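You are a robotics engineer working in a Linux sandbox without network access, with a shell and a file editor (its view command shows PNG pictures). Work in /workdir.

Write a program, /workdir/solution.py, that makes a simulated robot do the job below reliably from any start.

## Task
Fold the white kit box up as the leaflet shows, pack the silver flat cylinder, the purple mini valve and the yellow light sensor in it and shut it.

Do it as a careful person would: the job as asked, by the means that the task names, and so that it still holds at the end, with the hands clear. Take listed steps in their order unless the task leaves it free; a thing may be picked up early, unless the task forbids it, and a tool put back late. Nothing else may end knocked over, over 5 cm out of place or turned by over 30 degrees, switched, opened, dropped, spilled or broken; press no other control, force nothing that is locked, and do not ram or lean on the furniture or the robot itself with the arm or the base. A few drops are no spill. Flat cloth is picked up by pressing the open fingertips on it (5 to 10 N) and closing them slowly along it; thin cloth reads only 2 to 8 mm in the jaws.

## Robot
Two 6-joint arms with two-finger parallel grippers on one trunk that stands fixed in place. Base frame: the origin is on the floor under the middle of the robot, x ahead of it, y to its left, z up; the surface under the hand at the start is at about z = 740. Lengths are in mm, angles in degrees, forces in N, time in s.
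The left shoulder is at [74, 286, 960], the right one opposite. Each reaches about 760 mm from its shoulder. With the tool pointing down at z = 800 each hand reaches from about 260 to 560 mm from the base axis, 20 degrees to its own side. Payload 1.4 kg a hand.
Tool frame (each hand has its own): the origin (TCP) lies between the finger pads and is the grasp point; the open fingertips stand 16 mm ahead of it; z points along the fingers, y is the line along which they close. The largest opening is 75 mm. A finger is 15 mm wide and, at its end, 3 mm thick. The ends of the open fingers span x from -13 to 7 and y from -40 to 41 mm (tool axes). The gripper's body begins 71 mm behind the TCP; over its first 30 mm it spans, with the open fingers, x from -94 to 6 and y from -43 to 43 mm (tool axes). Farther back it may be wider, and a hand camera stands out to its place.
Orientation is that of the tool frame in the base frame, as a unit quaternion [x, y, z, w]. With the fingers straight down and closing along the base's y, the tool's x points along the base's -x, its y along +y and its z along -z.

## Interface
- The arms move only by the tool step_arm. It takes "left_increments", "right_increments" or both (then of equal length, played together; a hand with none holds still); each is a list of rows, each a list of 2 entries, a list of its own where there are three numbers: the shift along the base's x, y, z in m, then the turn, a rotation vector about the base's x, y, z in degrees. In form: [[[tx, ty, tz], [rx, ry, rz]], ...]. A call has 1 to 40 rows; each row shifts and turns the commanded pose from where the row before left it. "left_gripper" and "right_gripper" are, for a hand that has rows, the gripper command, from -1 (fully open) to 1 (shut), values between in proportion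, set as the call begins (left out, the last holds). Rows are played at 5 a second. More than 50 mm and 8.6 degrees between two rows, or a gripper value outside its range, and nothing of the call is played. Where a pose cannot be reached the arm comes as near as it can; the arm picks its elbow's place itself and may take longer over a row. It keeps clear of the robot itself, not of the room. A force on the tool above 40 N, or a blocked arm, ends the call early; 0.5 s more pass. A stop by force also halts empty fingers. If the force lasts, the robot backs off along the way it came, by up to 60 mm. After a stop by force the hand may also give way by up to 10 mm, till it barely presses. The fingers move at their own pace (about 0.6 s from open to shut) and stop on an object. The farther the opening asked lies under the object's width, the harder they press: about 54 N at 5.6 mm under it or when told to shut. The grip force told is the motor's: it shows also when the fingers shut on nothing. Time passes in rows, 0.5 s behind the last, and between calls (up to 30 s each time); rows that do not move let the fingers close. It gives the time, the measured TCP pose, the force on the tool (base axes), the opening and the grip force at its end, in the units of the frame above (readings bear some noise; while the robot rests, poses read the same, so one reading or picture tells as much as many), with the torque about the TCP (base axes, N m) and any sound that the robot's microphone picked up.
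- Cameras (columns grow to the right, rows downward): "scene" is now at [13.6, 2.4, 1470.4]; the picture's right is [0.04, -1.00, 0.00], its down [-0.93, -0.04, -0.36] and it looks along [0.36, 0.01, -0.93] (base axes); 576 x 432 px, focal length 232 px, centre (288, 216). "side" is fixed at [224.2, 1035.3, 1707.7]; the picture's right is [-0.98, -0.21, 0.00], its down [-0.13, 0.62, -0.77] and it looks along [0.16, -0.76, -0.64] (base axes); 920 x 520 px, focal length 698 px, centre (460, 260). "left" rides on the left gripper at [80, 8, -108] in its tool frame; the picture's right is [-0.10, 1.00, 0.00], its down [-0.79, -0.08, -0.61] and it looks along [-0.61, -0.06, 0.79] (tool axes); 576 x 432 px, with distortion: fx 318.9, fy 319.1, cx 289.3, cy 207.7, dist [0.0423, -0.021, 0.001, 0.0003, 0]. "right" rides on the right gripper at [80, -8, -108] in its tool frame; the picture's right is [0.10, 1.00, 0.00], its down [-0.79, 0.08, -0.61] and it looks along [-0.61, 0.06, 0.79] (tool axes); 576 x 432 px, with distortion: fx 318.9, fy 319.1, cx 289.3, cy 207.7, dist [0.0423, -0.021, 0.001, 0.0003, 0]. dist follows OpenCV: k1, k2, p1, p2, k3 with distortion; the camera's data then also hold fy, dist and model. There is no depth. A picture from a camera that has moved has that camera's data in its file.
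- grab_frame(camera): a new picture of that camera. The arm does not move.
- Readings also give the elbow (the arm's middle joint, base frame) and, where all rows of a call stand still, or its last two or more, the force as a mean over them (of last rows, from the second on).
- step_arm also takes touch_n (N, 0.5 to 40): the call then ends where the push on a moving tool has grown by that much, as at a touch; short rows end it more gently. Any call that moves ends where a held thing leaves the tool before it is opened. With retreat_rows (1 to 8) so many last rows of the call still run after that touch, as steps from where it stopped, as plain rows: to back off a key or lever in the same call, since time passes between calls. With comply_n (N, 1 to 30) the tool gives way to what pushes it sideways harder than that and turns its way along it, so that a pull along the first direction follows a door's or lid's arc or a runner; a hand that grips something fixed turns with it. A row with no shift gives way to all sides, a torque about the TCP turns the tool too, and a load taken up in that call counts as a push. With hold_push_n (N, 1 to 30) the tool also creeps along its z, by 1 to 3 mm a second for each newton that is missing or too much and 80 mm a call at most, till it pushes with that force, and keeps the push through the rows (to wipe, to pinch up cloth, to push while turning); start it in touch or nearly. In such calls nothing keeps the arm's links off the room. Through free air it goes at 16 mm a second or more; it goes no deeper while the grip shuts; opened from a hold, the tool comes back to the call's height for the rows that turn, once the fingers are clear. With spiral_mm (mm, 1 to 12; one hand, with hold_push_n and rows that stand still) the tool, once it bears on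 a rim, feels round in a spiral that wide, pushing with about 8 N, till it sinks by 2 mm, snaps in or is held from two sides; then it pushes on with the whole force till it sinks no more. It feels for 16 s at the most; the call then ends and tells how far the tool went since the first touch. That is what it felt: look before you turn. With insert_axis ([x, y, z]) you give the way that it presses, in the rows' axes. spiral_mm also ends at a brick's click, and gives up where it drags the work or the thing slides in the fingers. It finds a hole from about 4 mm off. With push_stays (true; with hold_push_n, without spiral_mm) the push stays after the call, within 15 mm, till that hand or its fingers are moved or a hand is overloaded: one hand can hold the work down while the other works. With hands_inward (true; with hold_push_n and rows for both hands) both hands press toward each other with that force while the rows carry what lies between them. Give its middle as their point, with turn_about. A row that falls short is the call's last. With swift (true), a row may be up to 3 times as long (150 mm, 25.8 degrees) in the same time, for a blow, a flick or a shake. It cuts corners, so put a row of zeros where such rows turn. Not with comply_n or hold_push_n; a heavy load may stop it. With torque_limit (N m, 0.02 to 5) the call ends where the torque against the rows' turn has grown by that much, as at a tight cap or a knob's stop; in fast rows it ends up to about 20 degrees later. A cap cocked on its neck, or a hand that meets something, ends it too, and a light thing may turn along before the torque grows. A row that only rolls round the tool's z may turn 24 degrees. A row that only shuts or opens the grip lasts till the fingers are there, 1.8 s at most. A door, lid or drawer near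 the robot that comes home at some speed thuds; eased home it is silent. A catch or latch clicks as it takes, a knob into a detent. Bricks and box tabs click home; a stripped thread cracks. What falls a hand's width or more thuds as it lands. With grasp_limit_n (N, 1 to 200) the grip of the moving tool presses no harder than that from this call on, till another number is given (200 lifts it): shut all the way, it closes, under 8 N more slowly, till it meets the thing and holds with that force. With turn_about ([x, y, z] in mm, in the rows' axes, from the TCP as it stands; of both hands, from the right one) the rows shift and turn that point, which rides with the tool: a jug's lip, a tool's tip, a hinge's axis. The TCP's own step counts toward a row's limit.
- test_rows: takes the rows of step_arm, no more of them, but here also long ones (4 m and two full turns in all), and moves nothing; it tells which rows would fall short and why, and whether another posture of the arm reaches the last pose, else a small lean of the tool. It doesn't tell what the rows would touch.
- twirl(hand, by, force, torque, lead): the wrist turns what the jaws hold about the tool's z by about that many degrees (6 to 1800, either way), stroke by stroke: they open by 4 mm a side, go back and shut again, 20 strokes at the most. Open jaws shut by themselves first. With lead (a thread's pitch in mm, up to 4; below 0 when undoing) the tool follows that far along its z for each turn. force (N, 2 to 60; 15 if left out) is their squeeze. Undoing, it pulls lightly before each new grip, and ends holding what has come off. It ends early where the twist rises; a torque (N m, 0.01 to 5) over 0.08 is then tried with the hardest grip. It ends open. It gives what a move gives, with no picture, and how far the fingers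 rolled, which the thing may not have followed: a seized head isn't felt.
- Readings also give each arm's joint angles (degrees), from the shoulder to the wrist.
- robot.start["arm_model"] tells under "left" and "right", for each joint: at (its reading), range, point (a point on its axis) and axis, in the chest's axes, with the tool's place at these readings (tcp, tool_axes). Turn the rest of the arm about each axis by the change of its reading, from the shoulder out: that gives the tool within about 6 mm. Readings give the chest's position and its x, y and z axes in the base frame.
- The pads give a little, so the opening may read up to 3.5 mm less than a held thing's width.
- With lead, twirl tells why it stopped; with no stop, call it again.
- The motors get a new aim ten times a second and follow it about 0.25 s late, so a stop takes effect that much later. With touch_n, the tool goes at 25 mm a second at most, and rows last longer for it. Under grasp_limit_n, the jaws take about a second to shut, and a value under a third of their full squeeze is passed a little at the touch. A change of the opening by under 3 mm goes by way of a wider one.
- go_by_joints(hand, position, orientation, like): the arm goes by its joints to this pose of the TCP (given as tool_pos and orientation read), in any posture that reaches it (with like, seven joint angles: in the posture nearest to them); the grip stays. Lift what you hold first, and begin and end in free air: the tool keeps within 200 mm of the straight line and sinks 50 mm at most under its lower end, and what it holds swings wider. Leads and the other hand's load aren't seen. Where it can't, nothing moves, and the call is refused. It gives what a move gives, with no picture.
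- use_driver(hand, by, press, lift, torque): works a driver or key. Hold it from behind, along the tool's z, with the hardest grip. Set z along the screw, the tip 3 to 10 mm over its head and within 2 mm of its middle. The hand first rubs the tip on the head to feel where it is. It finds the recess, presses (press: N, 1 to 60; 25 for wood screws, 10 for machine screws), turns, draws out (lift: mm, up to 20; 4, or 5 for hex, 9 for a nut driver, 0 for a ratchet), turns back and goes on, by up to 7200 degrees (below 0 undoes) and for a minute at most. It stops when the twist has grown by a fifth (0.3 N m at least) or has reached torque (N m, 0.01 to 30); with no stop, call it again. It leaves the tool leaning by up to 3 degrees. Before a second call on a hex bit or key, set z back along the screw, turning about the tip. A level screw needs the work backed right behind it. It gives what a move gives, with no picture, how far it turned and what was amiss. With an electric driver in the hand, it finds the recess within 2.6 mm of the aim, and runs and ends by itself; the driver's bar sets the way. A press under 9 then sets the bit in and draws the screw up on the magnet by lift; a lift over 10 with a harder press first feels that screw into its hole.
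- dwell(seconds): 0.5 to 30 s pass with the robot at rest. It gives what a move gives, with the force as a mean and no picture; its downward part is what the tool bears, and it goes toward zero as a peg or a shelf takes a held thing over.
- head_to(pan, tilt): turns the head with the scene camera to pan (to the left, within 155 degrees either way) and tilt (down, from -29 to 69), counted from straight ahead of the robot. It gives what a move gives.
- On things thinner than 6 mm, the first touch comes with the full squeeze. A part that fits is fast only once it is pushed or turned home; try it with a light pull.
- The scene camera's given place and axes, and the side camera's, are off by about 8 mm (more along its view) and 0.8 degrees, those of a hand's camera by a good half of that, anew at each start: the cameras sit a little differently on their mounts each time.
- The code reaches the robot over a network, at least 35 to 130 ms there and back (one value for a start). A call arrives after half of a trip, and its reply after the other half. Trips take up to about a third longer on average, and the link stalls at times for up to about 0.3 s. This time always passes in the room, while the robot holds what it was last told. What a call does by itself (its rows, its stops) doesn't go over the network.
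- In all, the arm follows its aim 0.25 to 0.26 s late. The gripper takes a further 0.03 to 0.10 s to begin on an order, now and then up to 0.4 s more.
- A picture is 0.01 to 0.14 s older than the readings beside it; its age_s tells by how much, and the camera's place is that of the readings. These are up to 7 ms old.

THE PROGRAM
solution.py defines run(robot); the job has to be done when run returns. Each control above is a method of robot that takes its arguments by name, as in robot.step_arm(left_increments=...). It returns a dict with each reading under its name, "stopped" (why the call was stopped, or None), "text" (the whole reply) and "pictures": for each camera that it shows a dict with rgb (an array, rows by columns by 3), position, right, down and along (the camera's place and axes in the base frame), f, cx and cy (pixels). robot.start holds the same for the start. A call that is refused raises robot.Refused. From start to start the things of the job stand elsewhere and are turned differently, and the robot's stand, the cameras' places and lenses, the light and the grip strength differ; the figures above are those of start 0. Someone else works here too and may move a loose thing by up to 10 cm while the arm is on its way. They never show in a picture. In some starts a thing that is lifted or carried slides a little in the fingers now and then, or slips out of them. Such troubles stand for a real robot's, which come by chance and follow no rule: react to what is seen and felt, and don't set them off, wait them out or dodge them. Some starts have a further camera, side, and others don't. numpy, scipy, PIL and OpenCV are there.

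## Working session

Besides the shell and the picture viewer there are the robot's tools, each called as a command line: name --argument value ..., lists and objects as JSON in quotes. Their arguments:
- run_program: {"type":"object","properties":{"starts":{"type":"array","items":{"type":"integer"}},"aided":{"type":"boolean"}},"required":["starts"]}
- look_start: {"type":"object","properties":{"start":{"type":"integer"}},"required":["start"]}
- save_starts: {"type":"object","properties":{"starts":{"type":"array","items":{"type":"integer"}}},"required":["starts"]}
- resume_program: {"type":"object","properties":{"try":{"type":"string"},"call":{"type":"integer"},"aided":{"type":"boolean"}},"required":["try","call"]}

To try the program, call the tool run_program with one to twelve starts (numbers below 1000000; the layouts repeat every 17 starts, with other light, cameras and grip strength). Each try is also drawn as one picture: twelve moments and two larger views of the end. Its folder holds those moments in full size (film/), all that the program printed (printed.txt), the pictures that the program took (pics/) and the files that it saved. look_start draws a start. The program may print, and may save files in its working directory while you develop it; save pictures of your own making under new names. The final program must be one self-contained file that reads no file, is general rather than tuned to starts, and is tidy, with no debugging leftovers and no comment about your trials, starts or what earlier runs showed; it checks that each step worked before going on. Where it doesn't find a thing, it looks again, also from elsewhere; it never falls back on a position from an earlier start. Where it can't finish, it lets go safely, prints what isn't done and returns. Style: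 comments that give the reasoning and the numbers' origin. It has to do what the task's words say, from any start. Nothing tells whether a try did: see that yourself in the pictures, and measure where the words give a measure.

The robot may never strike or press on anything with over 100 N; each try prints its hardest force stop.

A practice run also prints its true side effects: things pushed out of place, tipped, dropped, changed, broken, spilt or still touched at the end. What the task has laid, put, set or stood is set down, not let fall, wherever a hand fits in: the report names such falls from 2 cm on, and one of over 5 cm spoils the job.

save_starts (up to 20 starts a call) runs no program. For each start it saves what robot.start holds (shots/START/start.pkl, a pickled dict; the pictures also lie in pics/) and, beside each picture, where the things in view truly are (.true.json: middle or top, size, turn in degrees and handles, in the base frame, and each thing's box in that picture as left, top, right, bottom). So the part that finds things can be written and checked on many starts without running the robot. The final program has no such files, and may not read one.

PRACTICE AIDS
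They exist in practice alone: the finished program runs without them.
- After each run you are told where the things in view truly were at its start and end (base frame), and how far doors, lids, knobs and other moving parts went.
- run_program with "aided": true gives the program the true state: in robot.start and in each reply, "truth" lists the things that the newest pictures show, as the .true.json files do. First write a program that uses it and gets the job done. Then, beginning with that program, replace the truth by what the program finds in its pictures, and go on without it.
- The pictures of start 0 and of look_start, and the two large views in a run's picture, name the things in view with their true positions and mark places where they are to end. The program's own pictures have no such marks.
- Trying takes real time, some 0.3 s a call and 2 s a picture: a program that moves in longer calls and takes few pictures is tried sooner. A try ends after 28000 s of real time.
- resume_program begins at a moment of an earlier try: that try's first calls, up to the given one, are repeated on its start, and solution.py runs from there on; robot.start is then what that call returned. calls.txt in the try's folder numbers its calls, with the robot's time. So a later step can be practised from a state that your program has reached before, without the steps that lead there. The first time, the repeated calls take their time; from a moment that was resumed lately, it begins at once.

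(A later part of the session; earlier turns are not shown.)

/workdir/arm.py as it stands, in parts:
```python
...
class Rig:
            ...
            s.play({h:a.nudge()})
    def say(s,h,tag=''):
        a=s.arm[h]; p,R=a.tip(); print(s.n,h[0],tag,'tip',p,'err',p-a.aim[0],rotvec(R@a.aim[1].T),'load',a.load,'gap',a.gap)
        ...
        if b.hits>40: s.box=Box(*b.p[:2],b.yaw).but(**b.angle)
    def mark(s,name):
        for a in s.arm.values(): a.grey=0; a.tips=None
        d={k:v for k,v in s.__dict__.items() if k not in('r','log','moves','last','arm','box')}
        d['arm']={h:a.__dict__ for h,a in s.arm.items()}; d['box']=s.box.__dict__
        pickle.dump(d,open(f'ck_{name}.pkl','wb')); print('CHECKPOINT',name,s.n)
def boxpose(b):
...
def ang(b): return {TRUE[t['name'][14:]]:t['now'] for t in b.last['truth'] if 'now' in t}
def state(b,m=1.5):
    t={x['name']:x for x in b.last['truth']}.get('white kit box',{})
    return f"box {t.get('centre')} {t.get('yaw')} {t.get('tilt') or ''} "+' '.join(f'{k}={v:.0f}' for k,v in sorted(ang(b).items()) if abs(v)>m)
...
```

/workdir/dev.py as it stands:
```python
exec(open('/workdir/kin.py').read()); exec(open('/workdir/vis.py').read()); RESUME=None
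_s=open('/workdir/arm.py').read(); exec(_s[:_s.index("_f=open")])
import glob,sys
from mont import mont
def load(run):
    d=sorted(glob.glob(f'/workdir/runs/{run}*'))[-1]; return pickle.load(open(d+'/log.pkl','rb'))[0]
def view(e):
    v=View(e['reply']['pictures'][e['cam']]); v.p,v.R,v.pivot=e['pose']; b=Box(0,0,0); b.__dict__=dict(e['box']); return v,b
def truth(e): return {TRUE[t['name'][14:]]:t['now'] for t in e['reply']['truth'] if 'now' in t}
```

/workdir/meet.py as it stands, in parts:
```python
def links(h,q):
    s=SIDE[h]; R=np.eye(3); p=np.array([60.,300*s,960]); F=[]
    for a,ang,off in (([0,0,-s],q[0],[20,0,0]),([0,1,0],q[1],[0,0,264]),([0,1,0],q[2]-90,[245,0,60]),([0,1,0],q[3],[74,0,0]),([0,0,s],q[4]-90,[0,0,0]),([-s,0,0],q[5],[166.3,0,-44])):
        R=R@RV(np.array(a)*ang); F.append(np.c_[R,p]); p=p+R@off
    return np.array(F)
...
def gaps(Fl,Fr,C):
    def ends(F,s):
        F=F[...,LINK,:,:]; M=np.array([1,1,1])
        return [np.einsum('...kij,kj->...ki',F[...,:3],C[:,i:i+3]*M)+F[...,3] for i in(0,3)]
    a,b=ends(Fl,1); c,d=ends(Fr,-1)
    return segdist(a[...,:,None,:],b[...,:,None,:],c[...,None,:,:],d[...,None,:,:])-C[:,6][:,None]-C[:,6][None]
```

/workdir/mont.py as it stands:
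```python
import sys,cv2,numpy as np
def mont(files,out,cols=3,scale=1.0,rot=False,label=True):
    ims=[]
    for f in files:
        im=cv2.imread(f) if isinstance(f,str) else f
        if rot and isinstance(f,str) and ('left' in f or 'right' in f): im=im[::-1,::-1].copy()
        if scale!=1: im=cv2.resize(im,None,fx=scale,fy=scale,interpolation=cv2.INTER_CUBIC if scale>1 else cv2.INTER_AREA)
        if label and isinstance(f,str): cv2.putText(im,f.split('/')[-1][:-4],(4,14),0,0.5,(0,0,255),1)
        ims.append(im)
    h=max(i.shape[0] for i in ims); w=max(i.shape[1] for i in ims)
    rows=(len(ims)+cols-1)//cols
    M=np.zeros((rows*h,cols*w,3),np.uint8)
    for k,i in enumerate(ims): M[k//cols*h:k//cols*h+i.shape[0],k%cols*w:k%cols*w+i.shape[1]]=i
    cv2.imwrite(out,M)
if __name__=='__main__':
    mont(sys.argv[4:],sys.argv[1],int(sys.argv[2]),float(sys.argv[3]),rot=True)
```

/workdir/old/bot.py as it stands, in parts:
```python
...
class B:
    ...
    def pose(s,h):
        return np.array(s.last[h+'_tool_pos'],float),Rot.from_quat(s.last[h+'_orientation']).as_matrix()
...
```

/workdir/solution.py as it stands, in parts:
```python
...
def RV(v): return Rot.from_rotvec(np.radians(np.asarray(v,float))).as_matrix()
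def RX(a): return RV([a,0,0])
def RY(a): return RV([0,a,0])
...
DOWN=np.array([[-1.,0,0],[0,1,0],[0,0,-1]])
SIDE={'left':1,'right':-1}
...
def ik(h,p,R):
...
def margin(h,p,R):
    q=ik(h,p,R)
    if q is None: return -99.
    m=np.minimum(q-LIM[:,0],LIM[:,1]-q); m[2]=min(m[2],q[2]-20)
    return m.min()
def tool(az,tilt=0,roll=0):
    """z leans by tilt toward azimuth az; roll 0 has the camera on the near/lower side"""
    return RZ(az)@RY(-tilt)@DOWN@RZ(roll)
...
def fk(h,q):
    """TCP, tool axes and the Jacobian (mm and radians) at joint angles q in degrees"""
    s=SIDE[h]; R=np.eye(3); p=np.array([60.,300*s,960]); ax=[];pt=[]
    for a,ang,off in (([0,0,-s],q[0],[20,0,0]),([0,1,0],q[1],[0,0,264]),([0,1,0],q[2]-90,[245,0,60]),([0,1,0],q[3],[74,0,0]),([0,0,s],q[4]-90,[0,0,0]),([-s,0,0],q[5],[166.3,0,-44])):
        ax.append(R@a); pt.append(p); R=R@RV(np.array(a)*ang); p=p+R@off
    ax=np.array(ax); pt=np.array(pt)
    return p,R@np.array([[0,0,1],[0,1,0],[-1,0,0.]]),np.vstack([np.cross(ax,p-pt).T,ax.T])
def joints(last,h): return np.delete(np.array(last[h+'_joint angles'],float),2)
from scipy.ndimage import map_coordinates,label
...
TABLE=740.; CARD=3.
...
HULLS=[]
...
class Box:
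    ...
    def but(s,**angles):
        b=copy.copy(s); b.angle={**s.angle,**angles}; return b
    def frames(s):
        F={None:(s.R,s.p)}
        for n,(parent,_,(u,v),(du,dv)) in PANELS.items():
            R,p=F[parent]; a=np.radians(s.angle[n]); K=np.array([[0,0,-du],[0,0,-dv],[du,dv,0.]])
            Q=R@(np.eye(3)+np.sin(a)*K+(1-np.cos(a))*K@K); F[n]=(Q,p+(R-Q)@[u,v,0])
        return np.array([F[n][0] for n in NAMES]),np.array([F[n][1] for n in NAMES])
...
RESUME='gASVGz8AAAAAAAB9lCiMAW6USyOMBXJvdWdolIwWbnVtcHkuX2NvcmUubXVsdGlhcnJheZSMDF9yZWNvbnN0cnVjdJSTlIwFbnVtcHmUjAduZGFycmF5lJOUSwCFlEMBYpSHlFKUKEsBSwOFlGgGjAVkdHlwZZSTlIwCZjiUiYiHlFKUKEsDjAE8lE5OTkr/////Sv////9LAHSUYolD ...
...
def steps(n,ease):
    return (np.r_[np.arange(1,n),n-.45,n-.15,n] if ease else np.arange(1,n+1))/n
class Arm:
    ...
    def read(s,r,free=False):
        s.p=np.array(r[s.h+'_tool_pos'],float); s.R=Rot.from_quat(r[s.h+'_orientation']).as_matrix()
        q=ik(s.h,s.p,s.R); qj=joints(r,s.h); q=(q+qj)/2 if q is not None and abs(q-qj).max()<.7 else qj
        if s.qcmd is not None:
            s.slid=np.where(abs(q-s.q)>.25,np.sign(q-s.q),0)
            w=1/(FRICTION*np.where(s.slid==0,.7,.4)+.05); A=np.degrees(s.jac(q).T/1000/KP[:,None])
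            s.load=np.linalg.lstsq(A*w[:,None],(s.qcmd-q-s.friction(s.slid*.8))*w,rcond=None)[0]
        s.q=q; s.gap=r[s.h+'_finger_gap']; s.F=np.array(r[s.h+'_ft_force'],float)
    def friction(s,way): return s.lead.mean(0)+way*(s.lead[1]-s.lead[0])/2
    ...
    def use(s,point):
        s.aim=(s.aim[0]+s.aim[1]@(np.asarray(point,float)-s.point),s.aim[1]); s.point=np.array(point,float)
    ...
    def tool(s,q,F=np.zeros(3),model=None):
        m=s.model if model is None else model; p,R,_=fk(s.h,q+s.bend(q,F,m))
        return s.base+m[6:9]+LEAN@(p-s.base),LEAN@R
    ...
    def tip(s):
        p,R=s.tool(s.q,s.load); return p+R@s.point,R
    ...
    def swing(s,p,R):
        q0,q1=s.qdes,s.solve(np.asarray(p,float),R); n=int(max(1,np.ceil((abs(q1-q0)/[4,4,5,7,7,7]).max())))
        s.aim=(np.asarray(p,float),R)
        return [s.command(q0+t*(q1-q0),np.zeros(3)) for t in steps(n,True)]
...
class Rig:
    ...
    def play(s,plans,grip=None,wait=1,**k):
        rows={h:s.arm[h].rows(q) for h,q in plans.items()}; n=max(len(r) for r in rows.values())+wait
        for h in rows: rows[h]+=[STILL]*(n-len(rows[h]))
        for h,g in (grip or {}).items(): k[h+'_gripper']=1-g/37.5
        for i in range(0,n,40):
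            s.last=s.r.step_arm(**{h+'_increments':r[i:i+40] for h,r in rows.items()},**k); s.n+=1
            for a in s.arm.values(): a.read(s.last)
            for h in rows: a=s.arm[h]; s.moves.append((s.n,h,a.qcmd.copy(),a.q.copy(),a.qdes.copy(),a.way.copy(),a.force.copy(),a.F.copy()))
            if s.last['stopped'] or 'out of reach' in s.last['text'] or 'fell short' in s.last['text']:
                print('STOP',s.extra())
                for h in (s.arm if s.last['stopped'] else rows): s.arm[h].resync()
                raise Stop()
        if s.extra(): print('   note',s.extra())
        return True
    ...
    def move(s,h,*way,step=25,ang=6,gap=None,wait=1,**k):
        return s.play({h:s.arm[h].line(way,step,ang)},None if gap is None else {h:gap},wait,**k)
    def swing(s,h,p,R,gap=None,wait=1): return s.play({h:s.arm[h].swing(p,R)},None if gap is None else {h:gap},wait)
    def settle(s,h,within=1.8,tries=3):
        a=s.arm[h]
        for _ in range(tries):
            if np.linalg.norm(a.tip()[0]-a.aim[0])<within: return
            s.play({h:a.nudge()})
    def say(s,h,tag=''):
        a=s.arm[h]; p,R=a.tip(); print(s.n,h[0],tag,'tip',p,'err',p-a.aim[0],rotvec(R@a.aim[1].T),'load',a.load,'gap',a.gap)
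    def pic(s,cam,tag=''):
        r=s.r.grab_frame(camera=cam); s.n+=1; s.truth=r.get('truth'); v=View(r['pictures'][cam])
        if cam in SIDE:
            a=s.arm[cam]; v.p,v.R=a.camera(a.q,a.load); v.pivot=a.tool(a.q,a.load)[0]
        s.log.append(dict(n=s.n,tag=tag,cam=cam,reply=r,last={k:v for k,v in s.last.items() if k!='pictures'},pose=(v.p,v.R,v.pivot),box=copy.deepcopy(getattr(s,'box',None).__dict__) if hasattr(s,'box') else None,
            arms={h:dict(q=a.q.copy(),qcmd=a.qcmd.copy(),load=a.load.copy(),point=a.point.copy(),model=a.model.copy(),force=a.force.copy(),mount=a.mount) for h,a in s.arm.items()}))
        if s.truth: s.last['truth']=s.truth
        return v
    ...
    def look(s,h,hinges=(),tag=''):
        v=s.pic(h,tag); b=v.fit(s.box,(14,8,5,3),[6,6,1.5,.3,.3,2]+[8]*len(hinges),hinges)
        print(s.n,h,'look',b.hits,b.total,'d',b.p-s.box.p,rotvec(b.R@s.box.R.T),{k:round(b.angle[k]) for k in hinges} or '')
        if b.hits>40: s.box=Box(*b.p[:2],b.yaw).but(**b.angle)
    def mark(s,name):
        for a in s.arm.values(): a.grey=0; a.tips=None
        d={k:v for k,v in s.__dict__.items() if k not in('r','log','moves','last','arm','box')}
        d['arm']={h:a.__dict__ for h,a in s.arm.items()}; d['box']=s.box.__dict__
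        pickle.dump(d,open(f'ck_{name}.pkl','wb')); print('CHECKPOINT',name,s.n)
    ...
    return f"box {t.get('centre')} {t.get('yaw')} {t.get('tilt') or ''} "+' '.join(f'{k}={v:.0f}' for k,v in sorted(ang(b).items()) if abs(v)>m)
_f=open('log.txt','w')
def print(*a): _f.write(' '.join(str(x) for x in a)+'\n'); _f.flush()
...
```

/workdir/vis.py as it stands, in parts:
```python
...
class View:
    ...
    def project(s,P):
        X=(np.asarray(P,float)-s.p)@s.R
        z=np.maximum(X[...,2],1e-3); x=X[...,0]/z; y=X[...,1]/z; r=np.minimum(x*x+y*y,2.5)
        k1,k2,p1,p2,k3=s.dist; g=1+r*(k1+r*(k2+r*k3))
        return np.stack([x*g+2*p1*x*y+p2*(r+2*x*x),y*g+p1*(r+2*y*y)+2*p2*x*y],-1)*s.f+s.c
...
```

View /workdir/v/a.png

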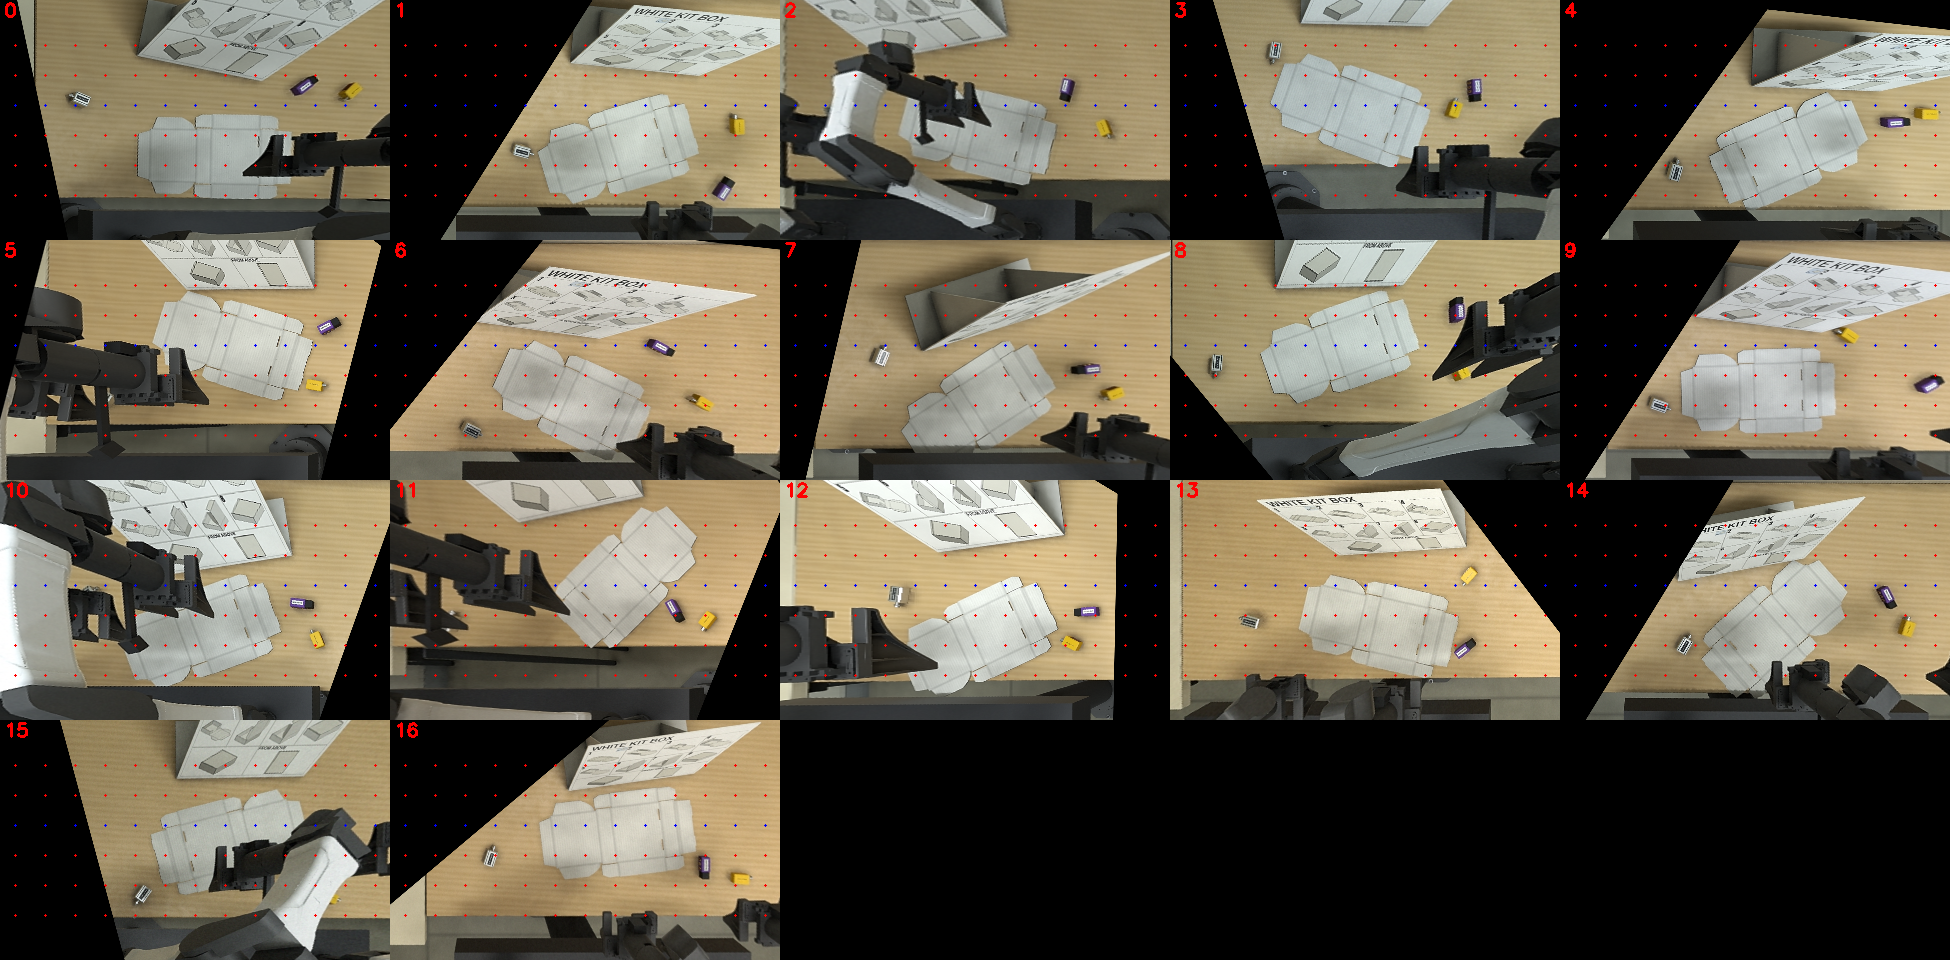

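```bash
cd /workdir
cat > dry.py <<'P'
"""dry run of solution.py's main on a perfect robot: reach margins and clearances per call"""
import sys,base64,io
src=open('/workdir/solution.py').read().replace("_f=open('log.txt','w')","_f=open('/tmp/drylog.txt','w')"); exec(src); exec(open('/workdir/meet.py').read()); CAP=np.load('/workdir/v/caps.npy')
import builtins; say=builtins.print
def cloud(gap):
    P=[];K=[]
    for z in np.arange(16,-70,-3.):
        x0=np.interp(-z,[-16,1,22,39,49,54],[-5,-20,-40,-60,-80,-105]); t=np.interp(-z,[-16,0,20,38,54],[3,8,15,22,30])
        for s in(1,-1):
            for x in np.linspace(x0,6.5,max(3,int((6.5-x0)/4))):
                for y in(0,t): P.append((x,s*(gap/2+y),z)); K.append('tip' if z>-6 else 'finger')
    for x in np.linspace(-94,6,26):
        for y in np.linspace(-43,43,22):
            for z in(-71,-101): P.append((x,y,z)); K.append('body')
    for z in np.arange(-101,-190,-6):
        for a in np.arange(0,6.3,.3): P.append((-44+32*np.cos(a),32*np.sin(a),z)); K.append('motor')
    for x in np.arange(-10,70,4): P.append((x,0,-120)); K.append('camera')
    for d in np.array(np.meshgrid(*[np.linspace(-16,16,5)]*3)).reshape(3,-1).T: P.append(d+[86,0,-114]); K.append('camera')
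    return np.array(P,float),np.array(K)
from scipy.spatial import cKDTree
def hits(P,K,box):
    R,p=box.frames(); out=set()
    for i,(n,o) in enumerate(HULLS):
        X=(P-p[i])@R[i]; m=(abs(X[:,2])<3.5)&((X[:,:2]@n.T-o).max(1)<2)&(K!='tip')
        out|={f'{k}/{NAMES[i]}' for k in K[m]}
    return out
class Fake:
    def __init__(s,b): s.b=b; s.gap={h:a.gap for h,a in b.arm.items()}; s.pose={h:a.cmd for h,a in b.arm.items()}; s.reset(); s.t=0
    def reset(s): s.m=dict(joint=99,arms=999,hands=999,plate=999,table=999,far=0); s.hit=set()
    def reply(s):
        r=dict(stopped=None,text='',truth=[],time=s.t)
        for h,a in s.b.arm.items():
            q=a.qdes; p,R,_=fk(h,q); r.update({h+'_tool_pos':p,h+'_orientation':Rot.from_matrix(R).as_quat(),h+'_joint angles':np.insert(q,2,0),h+'_finger_gap':s.gap[h],h+'_ft_force':np.zeros(3),h+'_grasp_force':0})
        return r
    def dwell(s,seconds): s.t+=seconds; return s.reply()
    def step_arm(s,**k):
        for h in SIDE:
            if h+'_gripper' in k: s.gap[h]=(1-k[h+'_gripper'])*37.5
        n=len(k.get('left_increments') or k['right_increments']); s.t+=n*.2+.7
        for i in range(n):
            for h in SIDE:
                if h+'_increments' in k: d,w=k[h+'_increments'][i]; s.pose[h]=(s.pose[h][0]+np.array(d)*1000,RV(w)@s.pose[h][1])
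            s.m['joint']=min(s.m['joint'],*[margin(h,*s.pose[h]) for h in SIDE])
            if s.m['joint']>-99: s.m['arms']=min(s.m['arms'],gaps(*[links(h,ik(h,*s.pose[h])) for h in SIDE],CAP).min())
            for h in SIDE:
                P=cloud(s.gap[h])[0]@s.pose[h][1].T+s.pose[h][0] if i in(0,n//2,n-1) else None
                if P is not None: s.m['plate']=min(s.m['plate'],np.hypot(np.maximum(P[:,0]-160,0),np.maximum(abs(P[:,2]-841)-25,0)).min())
        W={}
        for h,a in s.b.arm.items():
            P,K=cloud(s.gap[h]); p,R=a.tool(a.qdes,a.force); P=P@R.T+p; W[h]=P
            s.m['table']=min(s.m['table'],P[K!='tip',2].min()-740); s.m['far']=max(s.m['far'],(P[:,0]-(P[:,2]-740)*.5).max()); s.hit|={h[0]+':'+x for x in hits(P,K,s.b.box)}
        s.m['hands']=min(s.m['hands'],cKDTree(W['left']).query(W['right'])[0].min())
        return s.reply()
d=pickle.loads(base64.b64decode(RESUME)); b=Rig.__new__(Rig); b.__dict__=d; b.log=[]; b.moves=[]
for h in SIDE: a=Arm.__new__(Arm); a.__dict__=d['arm'][h]; b.arm[h]=a
x=Box(0,0,0); x.__dict__=d['box']; b.box=x
if len(sys.argv)>1: b.box=Box(*map(float,sys.argv[1:4])).but(**b.box.angle)
F=b.r=Fake(b); b.last=F.reply(); b.dry=True
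Rig.look=Rig.pic=Rig.mark=Rig.settle=lambda *a,**k:None
def rep(b,h,t=''):
    if F.m['joint']!=99: say(f'{t:12s}',' '.join(f'{k} {v:3.0f}'+('!' if v<dict(joint=4,arms=15,hands=8,plate=12,table=6,far=0)[k] else ' ') for k,v in F.m.items()),*sorted(F.hit))
    F.reset(); return rel(b,h)
def state(b): return ''
try: main(b)
except AssertionError as e: say('END',e)
say('time',round(F.t))
P
cat > steps.py <<'P'
PARK={h:([250,420*SIDE[h],960],tool(30*SIDE[h])) for h in SIDE}
def rel(b,h): return b.box.R.T@(b.arm[h].tip()[0]-b.box.p)+[0,0,1.5]
def at(b,p,R,F=(0,0,0)):
    """a way point given in the box's axes, with heights counted from the table"""
    return b.box.p+b.box.R@(np.asarray(p,float)-[0,0,CARD/2]),b.box.R@R,b.box.R@np.asarray(F,float)
def rise(b,h,height,gap=None):
    p,R=b.arm[h].aim; b.move(h,(p,R),([*p[:2],max(p[2],TABLE+height)],R),gap=gap)
def hold(b,h,u,v,R,force=25,clear=70):
    b.arm[h].use([2,0,TIP]); b.swing(h,*at(b,[u,v,clear+20],R)[:2],gap=0)
    b.move(h,at(b,[u,v,14],R)); b.move(h,at(b,[u,v,2],R),at(b,[u,v,3],R,[0,0,-force]),step=4); rep(b,h,'held')
def polar(a): t=np.radians(a); return np.array([np.cos(t),0,np.sin(t)]),np.array([-np.sin(t),0,np.cos(t)])
def edge_pad(b,s,gap,lean,tilt=20):
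    R=RY(s*lean)@tool(90,tilt); b.arm['right'].use([4,s*np.sign(R[0,1])*gap/2,TIP+1]); return R
def crease_side(b,s,top=40):
    """creases the side opposite to s"""
    h='right'; M=np.array([s,1,1]); V=-20; G=50; lean=8 if s>0 else 4; name='side'+'+-'[s<0]; a0=b.box.angle[name]
    hold(b,'left',-s*116,V+25,tool(-90 if s>0 else -70,30),20); R=edge_pad(b,s,G,lean); O=np.zeros(3)
    to=lambda p,F=(0,0,0):at(b,M*p+O,R,M*F)
    b.swing(h,*to([150,V,85])[:2],gap=G); b.look(h,tag='crease'); b.move(h,to([150,V,22])); b.settle(h); rep(b,h,'over')
    b.move(h,to([148,V,-1]),to([148,V,0],[0,0,-4]),step=5); rep(b,h,'down')
    b.move(h,to([139,V,0],[-3,0,-3]),to([139,V,0],[-6,0,-2]),step=4); O[:]=(rep(b,h,'push')-M*[140,V,0])*[1,1,0]
    def arc(a,f,g): e,n=polar(a); return to([-91.5,V,0]+231.5*e,-f*e+g*n)
    b.move(h,arc(2,6,.4),arc(5,6,1),step=5); rep(b,h,'a5')
    b.move(h,*[arc(a,6,1.5) for a in np.linspace(10,top,5)],step=12); rep(b,h,'top')
    b.move(h,*[arc(a,4,0) for a in np.linspace(top-8,10,4)],arc(7,2,0),step=20); O[:]=0
    b.move(h,to([158,V,25]),to([155,V,90])); rep(b,h,'off'); rise(b,'left',80)
    b.box=b.box.but(**{'side'+'+-'[s>0]:13.})
def fold_side(b,s):
    h='right'; M=np.array([s,1,1]); V=-45; G=50; name='side'+'+-'[s<0]; lean=8 if s>0 else 4; R=edge_pad(b,s,G,lean)
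    to=lambda p,F=(0,0,0),lean=lean:at(b,M*p,RY(s*lean)@tool(90,20),M*F)
    b.swing(h,*to([150,V,85])[:2],gap=G); b.look(h,[name],tag='side'); b.move(h,to([150,V,22])); b.settle(h); rep(b,h,'over')
    b.move(h,to([148,V,-1]),to([148,V,0],[0,0,-3]),step=5); b.move(h,to([138,V,0],[-3,0,-2]),to([138,V,1],[-6,0,0]),step=4); rep(b,h,'push')
    def arc(a,r,f,g,lean=lean): e,n=polar(a); return to([91.5,V,0]+r*e-1.5*n,-f*e+g*n,lean)
    for tag,way in (('a45',[arc(15,46,5,2),arc(30,44,3,3),arc(45,42,2,4)]),('a90',[arc(60,40,1,4),arc(75,39,0,4),arc(90,38,0,4)]),
                    ('a130',[arc(110,38,0,4.5),arc(130,38,0,5,12)]),('a175',[arc(150,38,0,5,15),arc(172,38,0,6,15),arc(172,38,0,10,15)])):
        b.move(h,*way,step=6); b.box=b.box.but(**{name:min(172,int(tag[1:]))}); rep(b,h,tag)
    b.move(h,arc(150,40,0,3,15),arc(120,42,0,2,12),arc(95,44,0,0),arc(75,52,0,0),step=10); b.box=b.box.but(**{name:90}); rep(b,h,'back')
    rise(b,h,85)
def rep(b,h,t=''):
    print(b.n,t,rel(b,h),'load',b.box.R.T@b.arm[h].load,state(b)); return rel(b,h)
P
cat > e.py <<'E'
def main(b):
    b.pic('side'); rise(b,'left',80)
    crease_side(b,1); crease_side(b,-1); b.pic('side')
    hold(b,'left',-15,45,RX(-30)@DOWN)
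    fold_side(b,1); b.pic('side'); fold_side(b,-1); b.pic('side'); b.mark('sides')
E
python3 - <<'P'
s=open('common.py').read(); open('common.py','w').write(s[:s.index('PARK=')])
s=open('mk').read().replace('common.py e.py','common.py steps.py e.py'); open('mk','w').write(s)
P
./mk 028 held; time python3 dry.py 360 -78 0
```

```text
held         joint  12  arms 216  hands 246  plate  23  table  22  far 404 
over         joint  12  arms 130  hands 155  plate  23  table  22  far 507 
down         joint  27  arms 127  hands 154  plate  23  table  21  far 516 
push         joint  24  arms  93  hands 145  plate  23  table  21  far 507 
a5           joint  20  arms  93  hands 143  plate  23  table  22  far 496 
top          joint   8  arms  57  hands 105  plate  23  table  22  far 379 
off          joint  11  arms  69  hands 142  plate  23  table  22  far 491 
held         joint  11  arms -36! hands   0! plate  29  table  22  far 478 
over         joint  15  arms -27! hands 134  plate  12  table  22  far 478 
down         joint  29  arms  86  hands 130  plate  12! table  22  far 478 
push         joint  32  arms  58  hands 121  plate  24  table  22  far 478 
a5           joint  34  arms  55  hands 122  plate  61  table  22  far 478 
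top          joint  37  arms  51  hands  92  plate  68  table  22  far 478 
off          joint  30  arms  52  hands 123  plate   8! table  22  far 478 
held         joint  30  arms  73  hands  31  plate  33  table  18  far 439 
over         joint  15  arms  37  hands  36  plate  43  table  18  far 507 
push         joint  24  arms  55  hands  25  plate  62  table  18  far 516 
a45          joint  24  arms  62  hands  37  plate  62  table  18  far 476 
a90          joint  27  arms  69  hands  41  plate  62  table  18  far 442 
a130         joint  30  arms  71  hands  36  plate  62  table  18  far 427 
a175         joint  30  arms  71  hands  21  plate  62  table  18  far 428  r:finger/side+
back         joint  30  arms  71  hands  49  plate  62  table  18  far 450 
over         joint  25  arms  64  hands  60  plate  12  table  18  far 432 
push         joint  26  arms  96  hands  52  plate  13  table  18  far 427 
a45          joint  31  arms  97  hands  48  plate  62  table  18  far 427 
a90          joint  36  arms  95  hands  41  plate  62  table  18  far 427 
a130         joint  36  arms  91  hands  42  plate  62  table  18  far 427 
a175         joint  34  arms  98  hands  31  plate  62  table  18  far 427  r:finger/side-
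back         joint  35  arms  97  hands  51  plate  57  table  18  far 427 
time 127CHECKPOINT held 44
runs/028_start9

real	0m4.136s
user	0m4.007s
sys	0m0.139s
```

```bash
cd /workdir && python3 - <<'P'
s=open('steps.py').read()
s=s.replace("b.move(h,to([158,V,25]),to([155,V,90])); rep(b,h,'off'); rise(b,'left',80)","b.move(h,to([152,V,25]),to([150,V,85]),to([120,V-110,110])); rep(b,h,'off'); rise(b,'left',80)")
open('steps.py','w').write(s)
P
./mk 028 held; python3 dry.py 360 -78 0 | grep '!'
```

```text
down         joint  29  arms  86  hands 130  plate  12! table  22  far 478 CHECKPOINT held 44
runs/028_start9
```

resume_program --try "028_start9" --call 44 --aided true

```text
start 9: the program ran to its end; ended at 245 s after 63 calls; force stops 0; side effects: kit box is still touched; picture: runs/033_start9/film.png
truly, at the start (base frame, mm): white kit box middle [349.0, -75.0, 741.0], turned 2.0 degrees; silver flat cylinder middle [301.0, 320.0, 749.0], turned -109.0 degrees; white kit box inside top [349.0, -74.0, 743.0], turned 2.0 degrees; purple mini valve middle [376.0, -560.0, 749.0], turned -61.0 degrees; yellow light sensor middle [538.0, -286.0, 749.0], turned 55.0 degrees; white kit box inner wall middle [354.0, -235.0, 741.0], turned to 0.0 degrees (shut 90.0, open 0.0); white kit box left back ear middle [230.0, 26.0, 741.0], turned to 0.0 degrees (shut 90.0, open 0.0); white kit box wall top middle [353.0, -209.0, 741.0], turned to -0.0 degrees (shut 90.0, open 0.0); white kit box front wall middle [352.0, -181.0, 741.0], turned to -0.0 degrees (shut 90.0, open 0.0); white kit box back wall middle [346.0, 30.0, 741.0], turned to -0.0 degrees (shut 90.0, open 0.0); white kit box left lid wing middle [237.0, 131.0, 741.0],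 turned to 0.0 degrees (shut 90.0, open 0.0); white kit box left side middle [233.0, -79.0, 741.0], turned to 0.0 degrees (shut 90.0, open 0.0); white kit box left front ear middle [237.0, -186.0, 741.0], turned to -0.0 degrees (shut 90.0, open 0.0); white kit box lid middle [343.0, 131.0, 741.0], turned to 0.0 degrees (shut 90.0, open 0.0); white kit box right front ear middle [468.0, -179.0, 741.0], turned to -0.0 degrees (shut 90.0, open 0.0); white kit box right back ear middle [461.0, 33.0, 741.0], turned to 0.0 degrees (shut 90.0, open 0.0)
truly, at the end (base frame, mm): white kit box middle [371.0, -81.0, 741.0], turned 3.0 degrees; silver flat cylinder middle [301.0, 320.0, 749.0], turned -109.0 degrees; white kit box inside top [371.0, -79.0, 743.0], turned 3.0 degrees; purple mini valve middle [376.0, -560.0, 749.0], turned -61.0 degrees; yellow light sensor middle [538.0, -286.0, 749.0], turned 55.0 degrees; white kit box back wall middle [366.0, 25.0, 742.0], turned to 0.3 degrees (shut 90.0, open 0.0); white kit box left side middle [260.0, -86.0, 756.0], turned to 37.8 degrees (shut 90.0, open 0.0); white kit box left back ear middle [256.0, 19.0, 756.0], turned to 1.1 degrees (shut 90.0, open 0.0); white kit box left front ear middle [266.0, -194.0, 756.0], turned to 0.1 degrees (shut 90.0, open 0.0); white kit box right side middle [467.0, -77.0, 765.0], turned to 79.0 degrees (shut 90.0, open 0.0); white kit box right back ear middle [468.0, 28.0, 764.0], turned to -12.6 degrees (shut 90.0, open 0.0); white kit box front wall middle [376.0, -187.0, 742.0], turned to 0.4 degrees (shut 90.0, open 0.0); white kit box lid middle [361.0, 125.0, 742.0], turned to -0.3 degrees (shut 90.0, open 0.0); white kit box wall top middle [377.0, -214.0, 742.0], turned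 to -0.0 degrees (shut 90.0, open 0.0); white kit box inner wall middle [378.0, -241.0, 742.0], turned to -0.0 degrees (shut 90.0, open 0.0); white kit box left lid wing middle [256.0, 123.0, 742.0], turned to 1.3 degrees (shut 90.0, open 0.0)
truly, parts that move: white kit box inner wall turns from 90 (shut) to 0 (open) degrees: 0 at the start, 0 to 0 on the way, -0 at the end; white kit box left back ear turns from 90 (shut) to 0 (open) degrees: 0 at the start, 0 to 1.3 on the way, 1.1 at the end; white kit box wall top turns from 90 (shut) to 0 (open) degrees: -0 at the start, -0 to -0 on the way, -0 at the end; white kit box front wall turns from 90 (shut) to 0 (open) degrees: -0 at the start, -0 to 1.6 on the way, 0.4 at the end; white kit box back wall turns from 90 (shut) to 0 (open) degrees: -0 at the start, -0 to 11.5 on the way, 0.3 at the end; white kit box left lid wing turns from 90 (shut) to 0 (open) degrees: 0 at the start, 0 to 4.2 on the way, 1.3 at the end; white kit box left side turns from 90 (shut) to 0 (open) degrees: 0 at the start, -0.1 to 57.7 on the way, 37.8 at the end; white kit box left front ear turns from 90 (shut) to 0 (open) degrees: -0 at the start, -0 to 0.1 on the way, 0.1 at the end
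```

```bash
cd /workdir && ./lg
```

```text
49 held [-115.1 9.8 2.8] load [-0.5 -0.4 -21.5] box [368, -79, 741] 2.0 
51 right look 237 293 d [1. 0.3 0.9] [0.1 0. 0.3] 
52 over [149.7 -21.2 21.7] load [-0.1 0.3 -0.5] box [368, -79, 741] 2.0 
53 down [147.3 -22.7 1. ] load [-0.3 0.6 -4. ] box [368, -79, 741] 2.0 
54 push [138.9 -22.5 1.9] load [-6.3 0.2 -2. ] box [368, -79, 741] 2.0 
55 a5 [138.3 -22.9 18.3] load [-6.2 0.2 1.2] box [367, -79, 748] 2.0 4 side-=4
56 top [86.6 -24.3 147.1] load [-6. 0.6 -2.8] box [348, -80, 798] 2.0 38 back=12 front=2 side+=6 side-=38 wing-=4
58 off [118.6 -129.4 107.2] load [-0. -0.2 1.5] box [367, -80, 751] 2.0 6 side-=6 wing-=2
62 held [114.8 8. 5.1] load [0.4 -0.6 -21.9] box [367, -80, 741] 2.0 side-=12
64 right look 242 279 d [-1.3 -0.3 -0.6] [0. 0.2 -0.4] 
68 over [-149.6 -19.6 24. ] load [-0.2 -0.4 1. ] box [367, -80, 741] 2.0 side-=12
69 down [-154.4 -24.7 0.5] load [0.6 -0.4 -1.1] box [367, -80, 741] 2.0 side-=3
70 push [-135.8 -22.5 0.3] load [5.5 0.5 -3.4] box [368, -80, 741] 2.0 side-=8
71 a5 [-132.4 -23.1 21.2] load [5.6 -0.2 2.5] box [368, -80, 745] 2.0 2 side+=2 side-=22
72 top [-73.6 -24.7 144.8] load [4. 0.3 -2.7] box [386, -80, 795] 2.0 36 back=11 side+=36 side-=31
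74 off [-120.1 -130.2 111.3] load [-0. 0.1 1. ] box [369, -80, 750] 2.0 6 side+=6 side-=13 wing+=2
79 held [-19.3 45.6 0.7] load [-0.2 0.9 -24.2] box [368, -80, 741] 2.0 side+=11 side-=13
81 right look 255 332 d [1.9 -1. 0.5] [0.2 0.1 0.3] {'side+': 11}
83 over [150.9 -46.2 21.4] load [0.1 0.6 -0.7] box [369, -81, 741] 2.0 side+=11 side-=13
85 push [137.4 -47. 2.2] load [-6.4 0.1 0.2] box [369, -81, 741] 2.0 side+=11 side-=13
86 a45 [126.1 -47.1 26.6] load [-4.9 0.6 2. ] box [368, -81, 741] 2.0 side+=44 side-=13
87 a90 [95. -47. 41.6] load [-4.1 0.8 -1.4] box [368, -81, 741] 2.0 side+=86 side-=13
88 a130 [64. -46.8 30.1] load [-3. 0.2 0.5] box [368, -81, 741] 2.0 side+=135 side-=13
89 a175 [59.8 -46.1 23.9] load [-1.4 1.2 -17.7] box [368, -81, 741] 2.0 bear+=-26 fear+=-26 side+=147 side-=13
90 back [104.8 -45.1 50.8] load [-0. -0.1 0.6] box [368, -81, 741] 2.0 bear+=-13 fear+=-13 side+=79 side-=13
94 right look 157 283 d [-0.4 0.4 -0.4] [-0. 0.2 -0.1] {'side-': 13}
98 over [-148.7 -44.1 24.8] load [-0. -0.6 1.1] box [369, -81, 741] 2.0 bear+=-13 side+=79 side-=13
100 push [-137.1 -47.9 3.5] load [6.3 0.7 0.4] box [369, -81, 741] 2.0 bear+=-13 side+=79 side-=9
101 a45 [-125.2 -48.1 29.4] load [4.5 0.4 1.9] box [369, -81, 741] 2.0 bear+=-13 side+=79 side-=44
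102 a90 [-116.8 -48.6 36.5] load [6.8 -0.3 -0.3] box [369, -81, 741] 2.0 bear+=-13 side+=79 side-=58
103 a130 [-119.7 -48.9 29. ] load [10.2 0.2 -12.3] box [370, -81, 741] 2.0 bear+=-13 side+=79 side-=52
104 a175 [-123. -56.5 0.4] load [7.8 -0.2 -9.2] box [371, -81, 741] 3.0 bear+=-13 side+=79 side-=42
105 back [-110.2 -47.5 52. ] load [0.5 0.9 -7.2] box [371, -81, 741] 3.0 bear+=-13 side+=79 side-=38
CHECKPOINT sides 107
```

```bash
cd /workdir && cat > crop.py <<'P'
"""crop.py [first [count]]: side pictures cropped round the box, hand pictures turned upright"""
from dev import *
d=sorted(glob.glob('runs/*'))[-1]; L=pickle.load(open(d+'/log.pkl','rb'))[0]
cams=sys.argv[1].split(',') if len(sys.argv)>1 else ['side']; L=[e for e in L if e['cam'] in cams]
a=int(sys.argv[2]) if len(sys.argv)>2 else 0; n=int(sys.argv[3]) if len(sys.argv)>3 else 6; ims=[]
for e in L[a:][:n]:
    v,b=view(e); im=v.rgb[...,::-1]
    if e['cam'] in('side','scene'):
        x=v.project(b.p+[0,0,40]); k=3.2 if e['cam']=='side' else 4; im=cv2.warpAffine(im.copy(),np.float32([[k,0,320-k*x[0]],[0,k,240-k*x[1]]]),(640,480),flags=cv2.INTER_CUBIC)
    else: im=cv2.resize(im[::-1,::-1],(640,480))
    cv2.putText(im,f"{e['n']} {e['cam']} {e['tag']}",(4,16),0,.6,(0,0,255),1); ims.append(im)
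print(len(L)); mont(ims,'v/a.png',min(3,len(ims)))
P
python3 crop.py side,right 5 6; ls runs/033*/film; grep -n "step_arm" runs/033*/calls.txt | tail -8
```

```text
8
00_109s.png
01_115s.png
02_129s.png
03_137s.png
04_147s.png
05_156s.png
06_177s.png
07_189s.png
08_201s.png
09_212s.png
10_236s.png
11_245s.png
99:99 230.6 s step_arm
100:100 232.2 s step_arm
101:101 234.2 s step_arm
102:102 236.2 s step_arm
103:103 238.2 s step_arm
104:104 240.4 s step_arm
105:105 243.5 s step_arm
106:106 245.3 s step_arm
```

View /workdir/v/a.png

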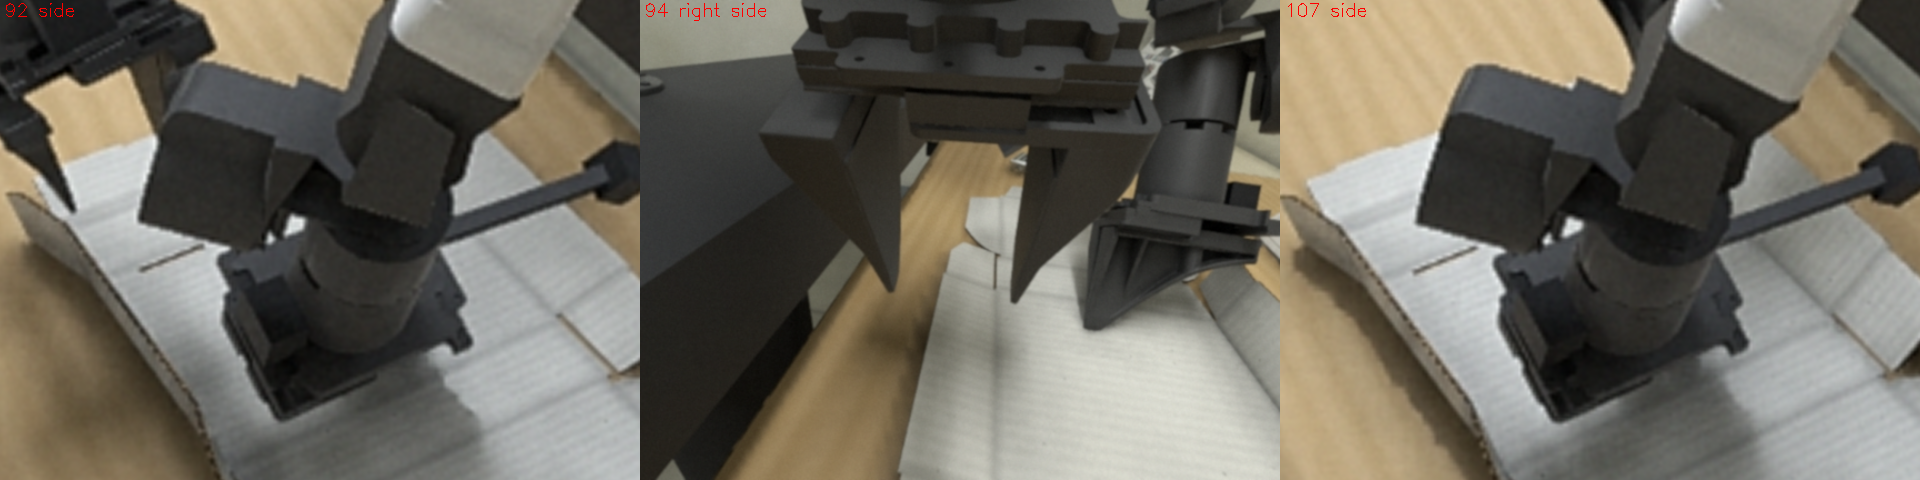

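View /workdir/runs/033_start9/film/10_236s.png

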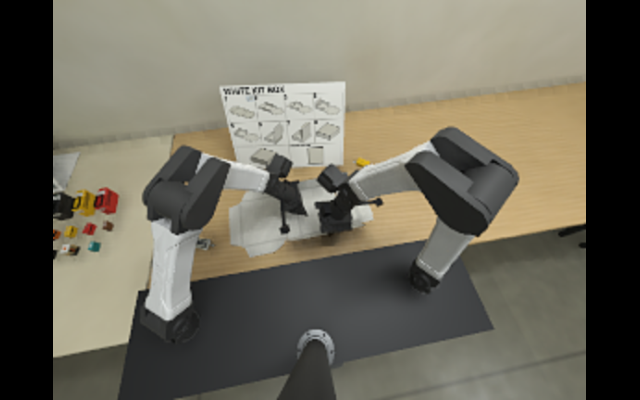

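```bash
cd /workdir
python3 - <<'P'
s=open('arm.py').read()
s=s.replace("""    def mark(s,name):
        for a in s.arm.values(): a.grey=0; a.tips=None
""","""    def mark(s,name,quiet=False):
        for a in s.arm.values(): a.grey=0; a.tips=None
""").replace("print('CHECKPOINT',name,s.n)","quiet or print('CHECKPOINT',name,s.n)")
s=s.replace("def state(b,m=1.5):","def state(b,m=.9):")
s=s.replace("    def say(s,h,tag=''):","""    def insist(s,h,within=4,most=10,tries=3):
        \"\"\"the soft arm stops short of its aim against a load: add the push that is missing\"\"\"
        a=s.arm[h]
        for _ in range(tries):
            lag=a.aim[0]-a.tip()[0]
            if np.linalg.norm(lag)<within: return True
            force=a.load+lag/np.linalg.norm(lag)*.7
            if np.linalg.norm(force)>most: return False
            s.move(h,(*a.aim,force))
        return np.linalg.norm(a.aim[0]-a.tip()[0])<within
    def dwell(s,seconds):
        s.last=s.r.dwell(seconds=seconds); s.n+=1
        for a in s.arm.values(): a.read(s.last)
    def say(s,h,tag=''):""")
open('arm.py','w').write(s)
s=open('steps.py').read()
s=s.replace("state(b)); return rel(b,h)","state(b)); b.mark(b.n,True); return rel(b,h)")
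open('steps.py','w').write(s)
P
cat > e.py <<'E'
def main(b):
    h='right'; b.pic('side')
    for s in (-1,1):
        M=np.array([s,1,1]); V=-45; G=50; name='side'+'+-'[s<0]; lean=8 if s>0 else 4; R=edge_pad(b,s,G,lean); a0=ang(b)[name]
        to=lambda p,F=(0,0,0),lean=lean:at(b,M*p,RY(s*lean)@tool(90,20),M*F)
        def arc(a,r,f,g,lean=lean): e,n=polar(a); return to([91.5,V,0]+r*e-1.5*n,-f*e+g*n,lean)
        p=[91.5,V,0]+48.5*polar(a0)[0]
        b.swing(h,*to([p[0]+12,V,85])[:2],gap=G); b.move(h,to(p+[12,0,-8])); rep(b,h,'over')
        for a in (50,60,70,80,90,110,130):
            if a>a0: b.move(h,arc(a,39,1,4.5),step=6); rep(b,h,f'a{a}'); b.insist(h); rep(b,h,' insist')
        for T in (1,10,20,30):
            b.move(h,arc(110,38,0,4.5),arc(130,38,0,5,12),arc(145,38,0,9,15),step=8); rep(b,h,'in'); b.dwell(T); rep(b,h,f'held {T}')
            b.move(h,arc(120,42,0,2,12),arc(95,42,0,0),arc(65,42,0,0),step=10); rep(b,h,'back')
        rise(b,h,85)
    b.pic('side')
E
./mk 033 sides
```

```text
CHECKPOINT sides 107
runs/033_start9
```

resume_program --try "033_start9" --call 107 --aided true

```text
start 9: the program ran to its end; ended at 455 s after 59 calls; force stops 0; side effects: kit box is still touched; picture: runs/034_start9/film.png
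truly, at the start (base frame, mm): white kit box middle [349.0, -75.0, 741.0], turned 2.0 degrees; silver flat cylinder middle [301.0, 320.0, 749.0], turned -109.0 degrees; white kit box inside top [349.0, -74.0, 743.0], turned 2.0 degrees; purple mini valve middle [376.0, -560.0, 749.0], turned -61.0 degrees; yellow light sensor middle [538.0, -286.0, 749.0], turned 55.0 degrees; white kit box inner wall middle [354.0, -235.0, 741.0], turned to 0.0 degrees (shut 90.0, open 0.0); white kit box left back ear middle [230.0, 26.0, 741.0], turned to 0.0 degrees (shut 90.0, open 0.0); white kit box wall top middle [353.0, -209.0, 741.0], turned to -0.0 degrees (shut 90.0, open 0.0); white kit box front wall middle [352.0, -181.0, 741.0], turned to -0.0 degrees (shut 90.0, open 0.0); white kit box back wall middle [346.0, 30.0, 741.0], turned to -0.0 degrees (shut 90.0, open 0.0); white kit box left lid wing middle [237.0, 131.0, 741.0], turned to 0.0 degrees (shut 90.0, open 0.0); white kit box left side middle [233.0, -79.0, 741.0], turned to 0.0 degrees (shut 90.0, open 0.0); white kit box left front ear middle [237.0, -186.0, 741.0], turned to -0.0 degrees (shut 90.0, open 0.0); white kit box lid middle [343.0, 131.0, 741.0], turned to 0.0 degrees (shut 90.0, open 0.0); white kit box right front ear middle [468.0, -179.0, 741.0], turned to -0.0 degrees (shut 90.0, open 0.0); white kit box right back ear middle [461.0, 33.0, 741.0], turned to 0.0 degrees (shut 90.0, open 0.0)
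truly, at the end (base frame, mm): white kit box middle [372.0, -83.0, 741.0], turned 3.0 degrees; silver flat cylinder middle [301.0, 320.0, 749.0], turned -109.0 degrees; white kit box inside top [372.0, -81.0, 743.0], turned 3.0 degrees; purple mini valve middle [376.0, -560.0, 749.0], turned -61.0 degrees; yellow light sensor middle [538.0, -286.0, 749.0], turned 55.0 degrees; white kit box back wall middle [367.0, 23.0, 742.0], turned to 0.3 degrees (shut 90.0, open 0.0); white kit box right side middle [464.0, -78.0, 766.0], turned to 88.6 degrees (shut 90.0, open 0.0); white kit box left side middle [280.0, -87.0, 766.0], turned to 86.4 degrees (shut 90.0, open 0.0); white kit box left back ear middle [270.0, 17.0, 765.0], turned to -10.9 degrees (shut 90.0, open 0.0); white kit box right front ear middle [479.0, -184.0, 765.0], turned to -18.0 degrees (shut 90.0, open 0.0); white kit box right back ear middle [468.0, 26.0, 765.0], turned to -18.0 degrees (shut 90.0, open 0.0); white kit box front wall middle [377.0, -188.0, 742.0], turned to 0.1 degrees (shut 90.0, open 0.0); white kit box lid middle [363.0, 123.0, 742.0], turned to -0.3 degrees (shut 90.0, open 0.0); white kit box wall top middle [379.0, -216.0, 742.0], turned to -0.0 degrees (shut 90.0, open 0.0); white kit box inner wall middle [380.0, -243.0, 742.0], turned to -0.0 degrees (shut 90.0, open 0.0); white kit box left lid wing middle [257.0, 121.0, 742.0], turned to 1.0 degrees (shut 90.0, open 0.0)
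truly, parts that move: white kit box inner wall turns from 90 (shut) to 0 (open) degrees: 0 at the start, 0 to 0 on the way, -0 at the end; white kit box left back ear turns from 90 (shut) to 0 (open) degrees: 0 at the start, -24.9 to 1.3 on the way, -10.9 at the end; white kit box wall top turns from 90 (shut) to 0 (open) degrees: -0 at the start, -0 to -0 on the way, -0 at the end; white kit box front wall turns from 90 (shut) to 0 (open) degrees: -0 at the start, -0 to 1.6 on the way, 0.1 at the end; white kit box back wall turns from 90 (shut) to 0 (open) degrees: -0 at the start, -0 to 11.5 on the way, 0.3 at the end; white kit box left lid wing turns from 90 (shut) to 0 (open) degrees: 0 at the start, 0 to 4.2 on the way, 1 at the end; white kit box left side turns from 90 (shut) to 0 (open) degrees: 0 at the start, -0.1 to 145 on the way, 86.4 at the end; white kit box left front ear turns from 90 (shut) to 0 (open) degrees: -0 at the start, -24.9 to 0.1 on the way, -10.9 at the end
```

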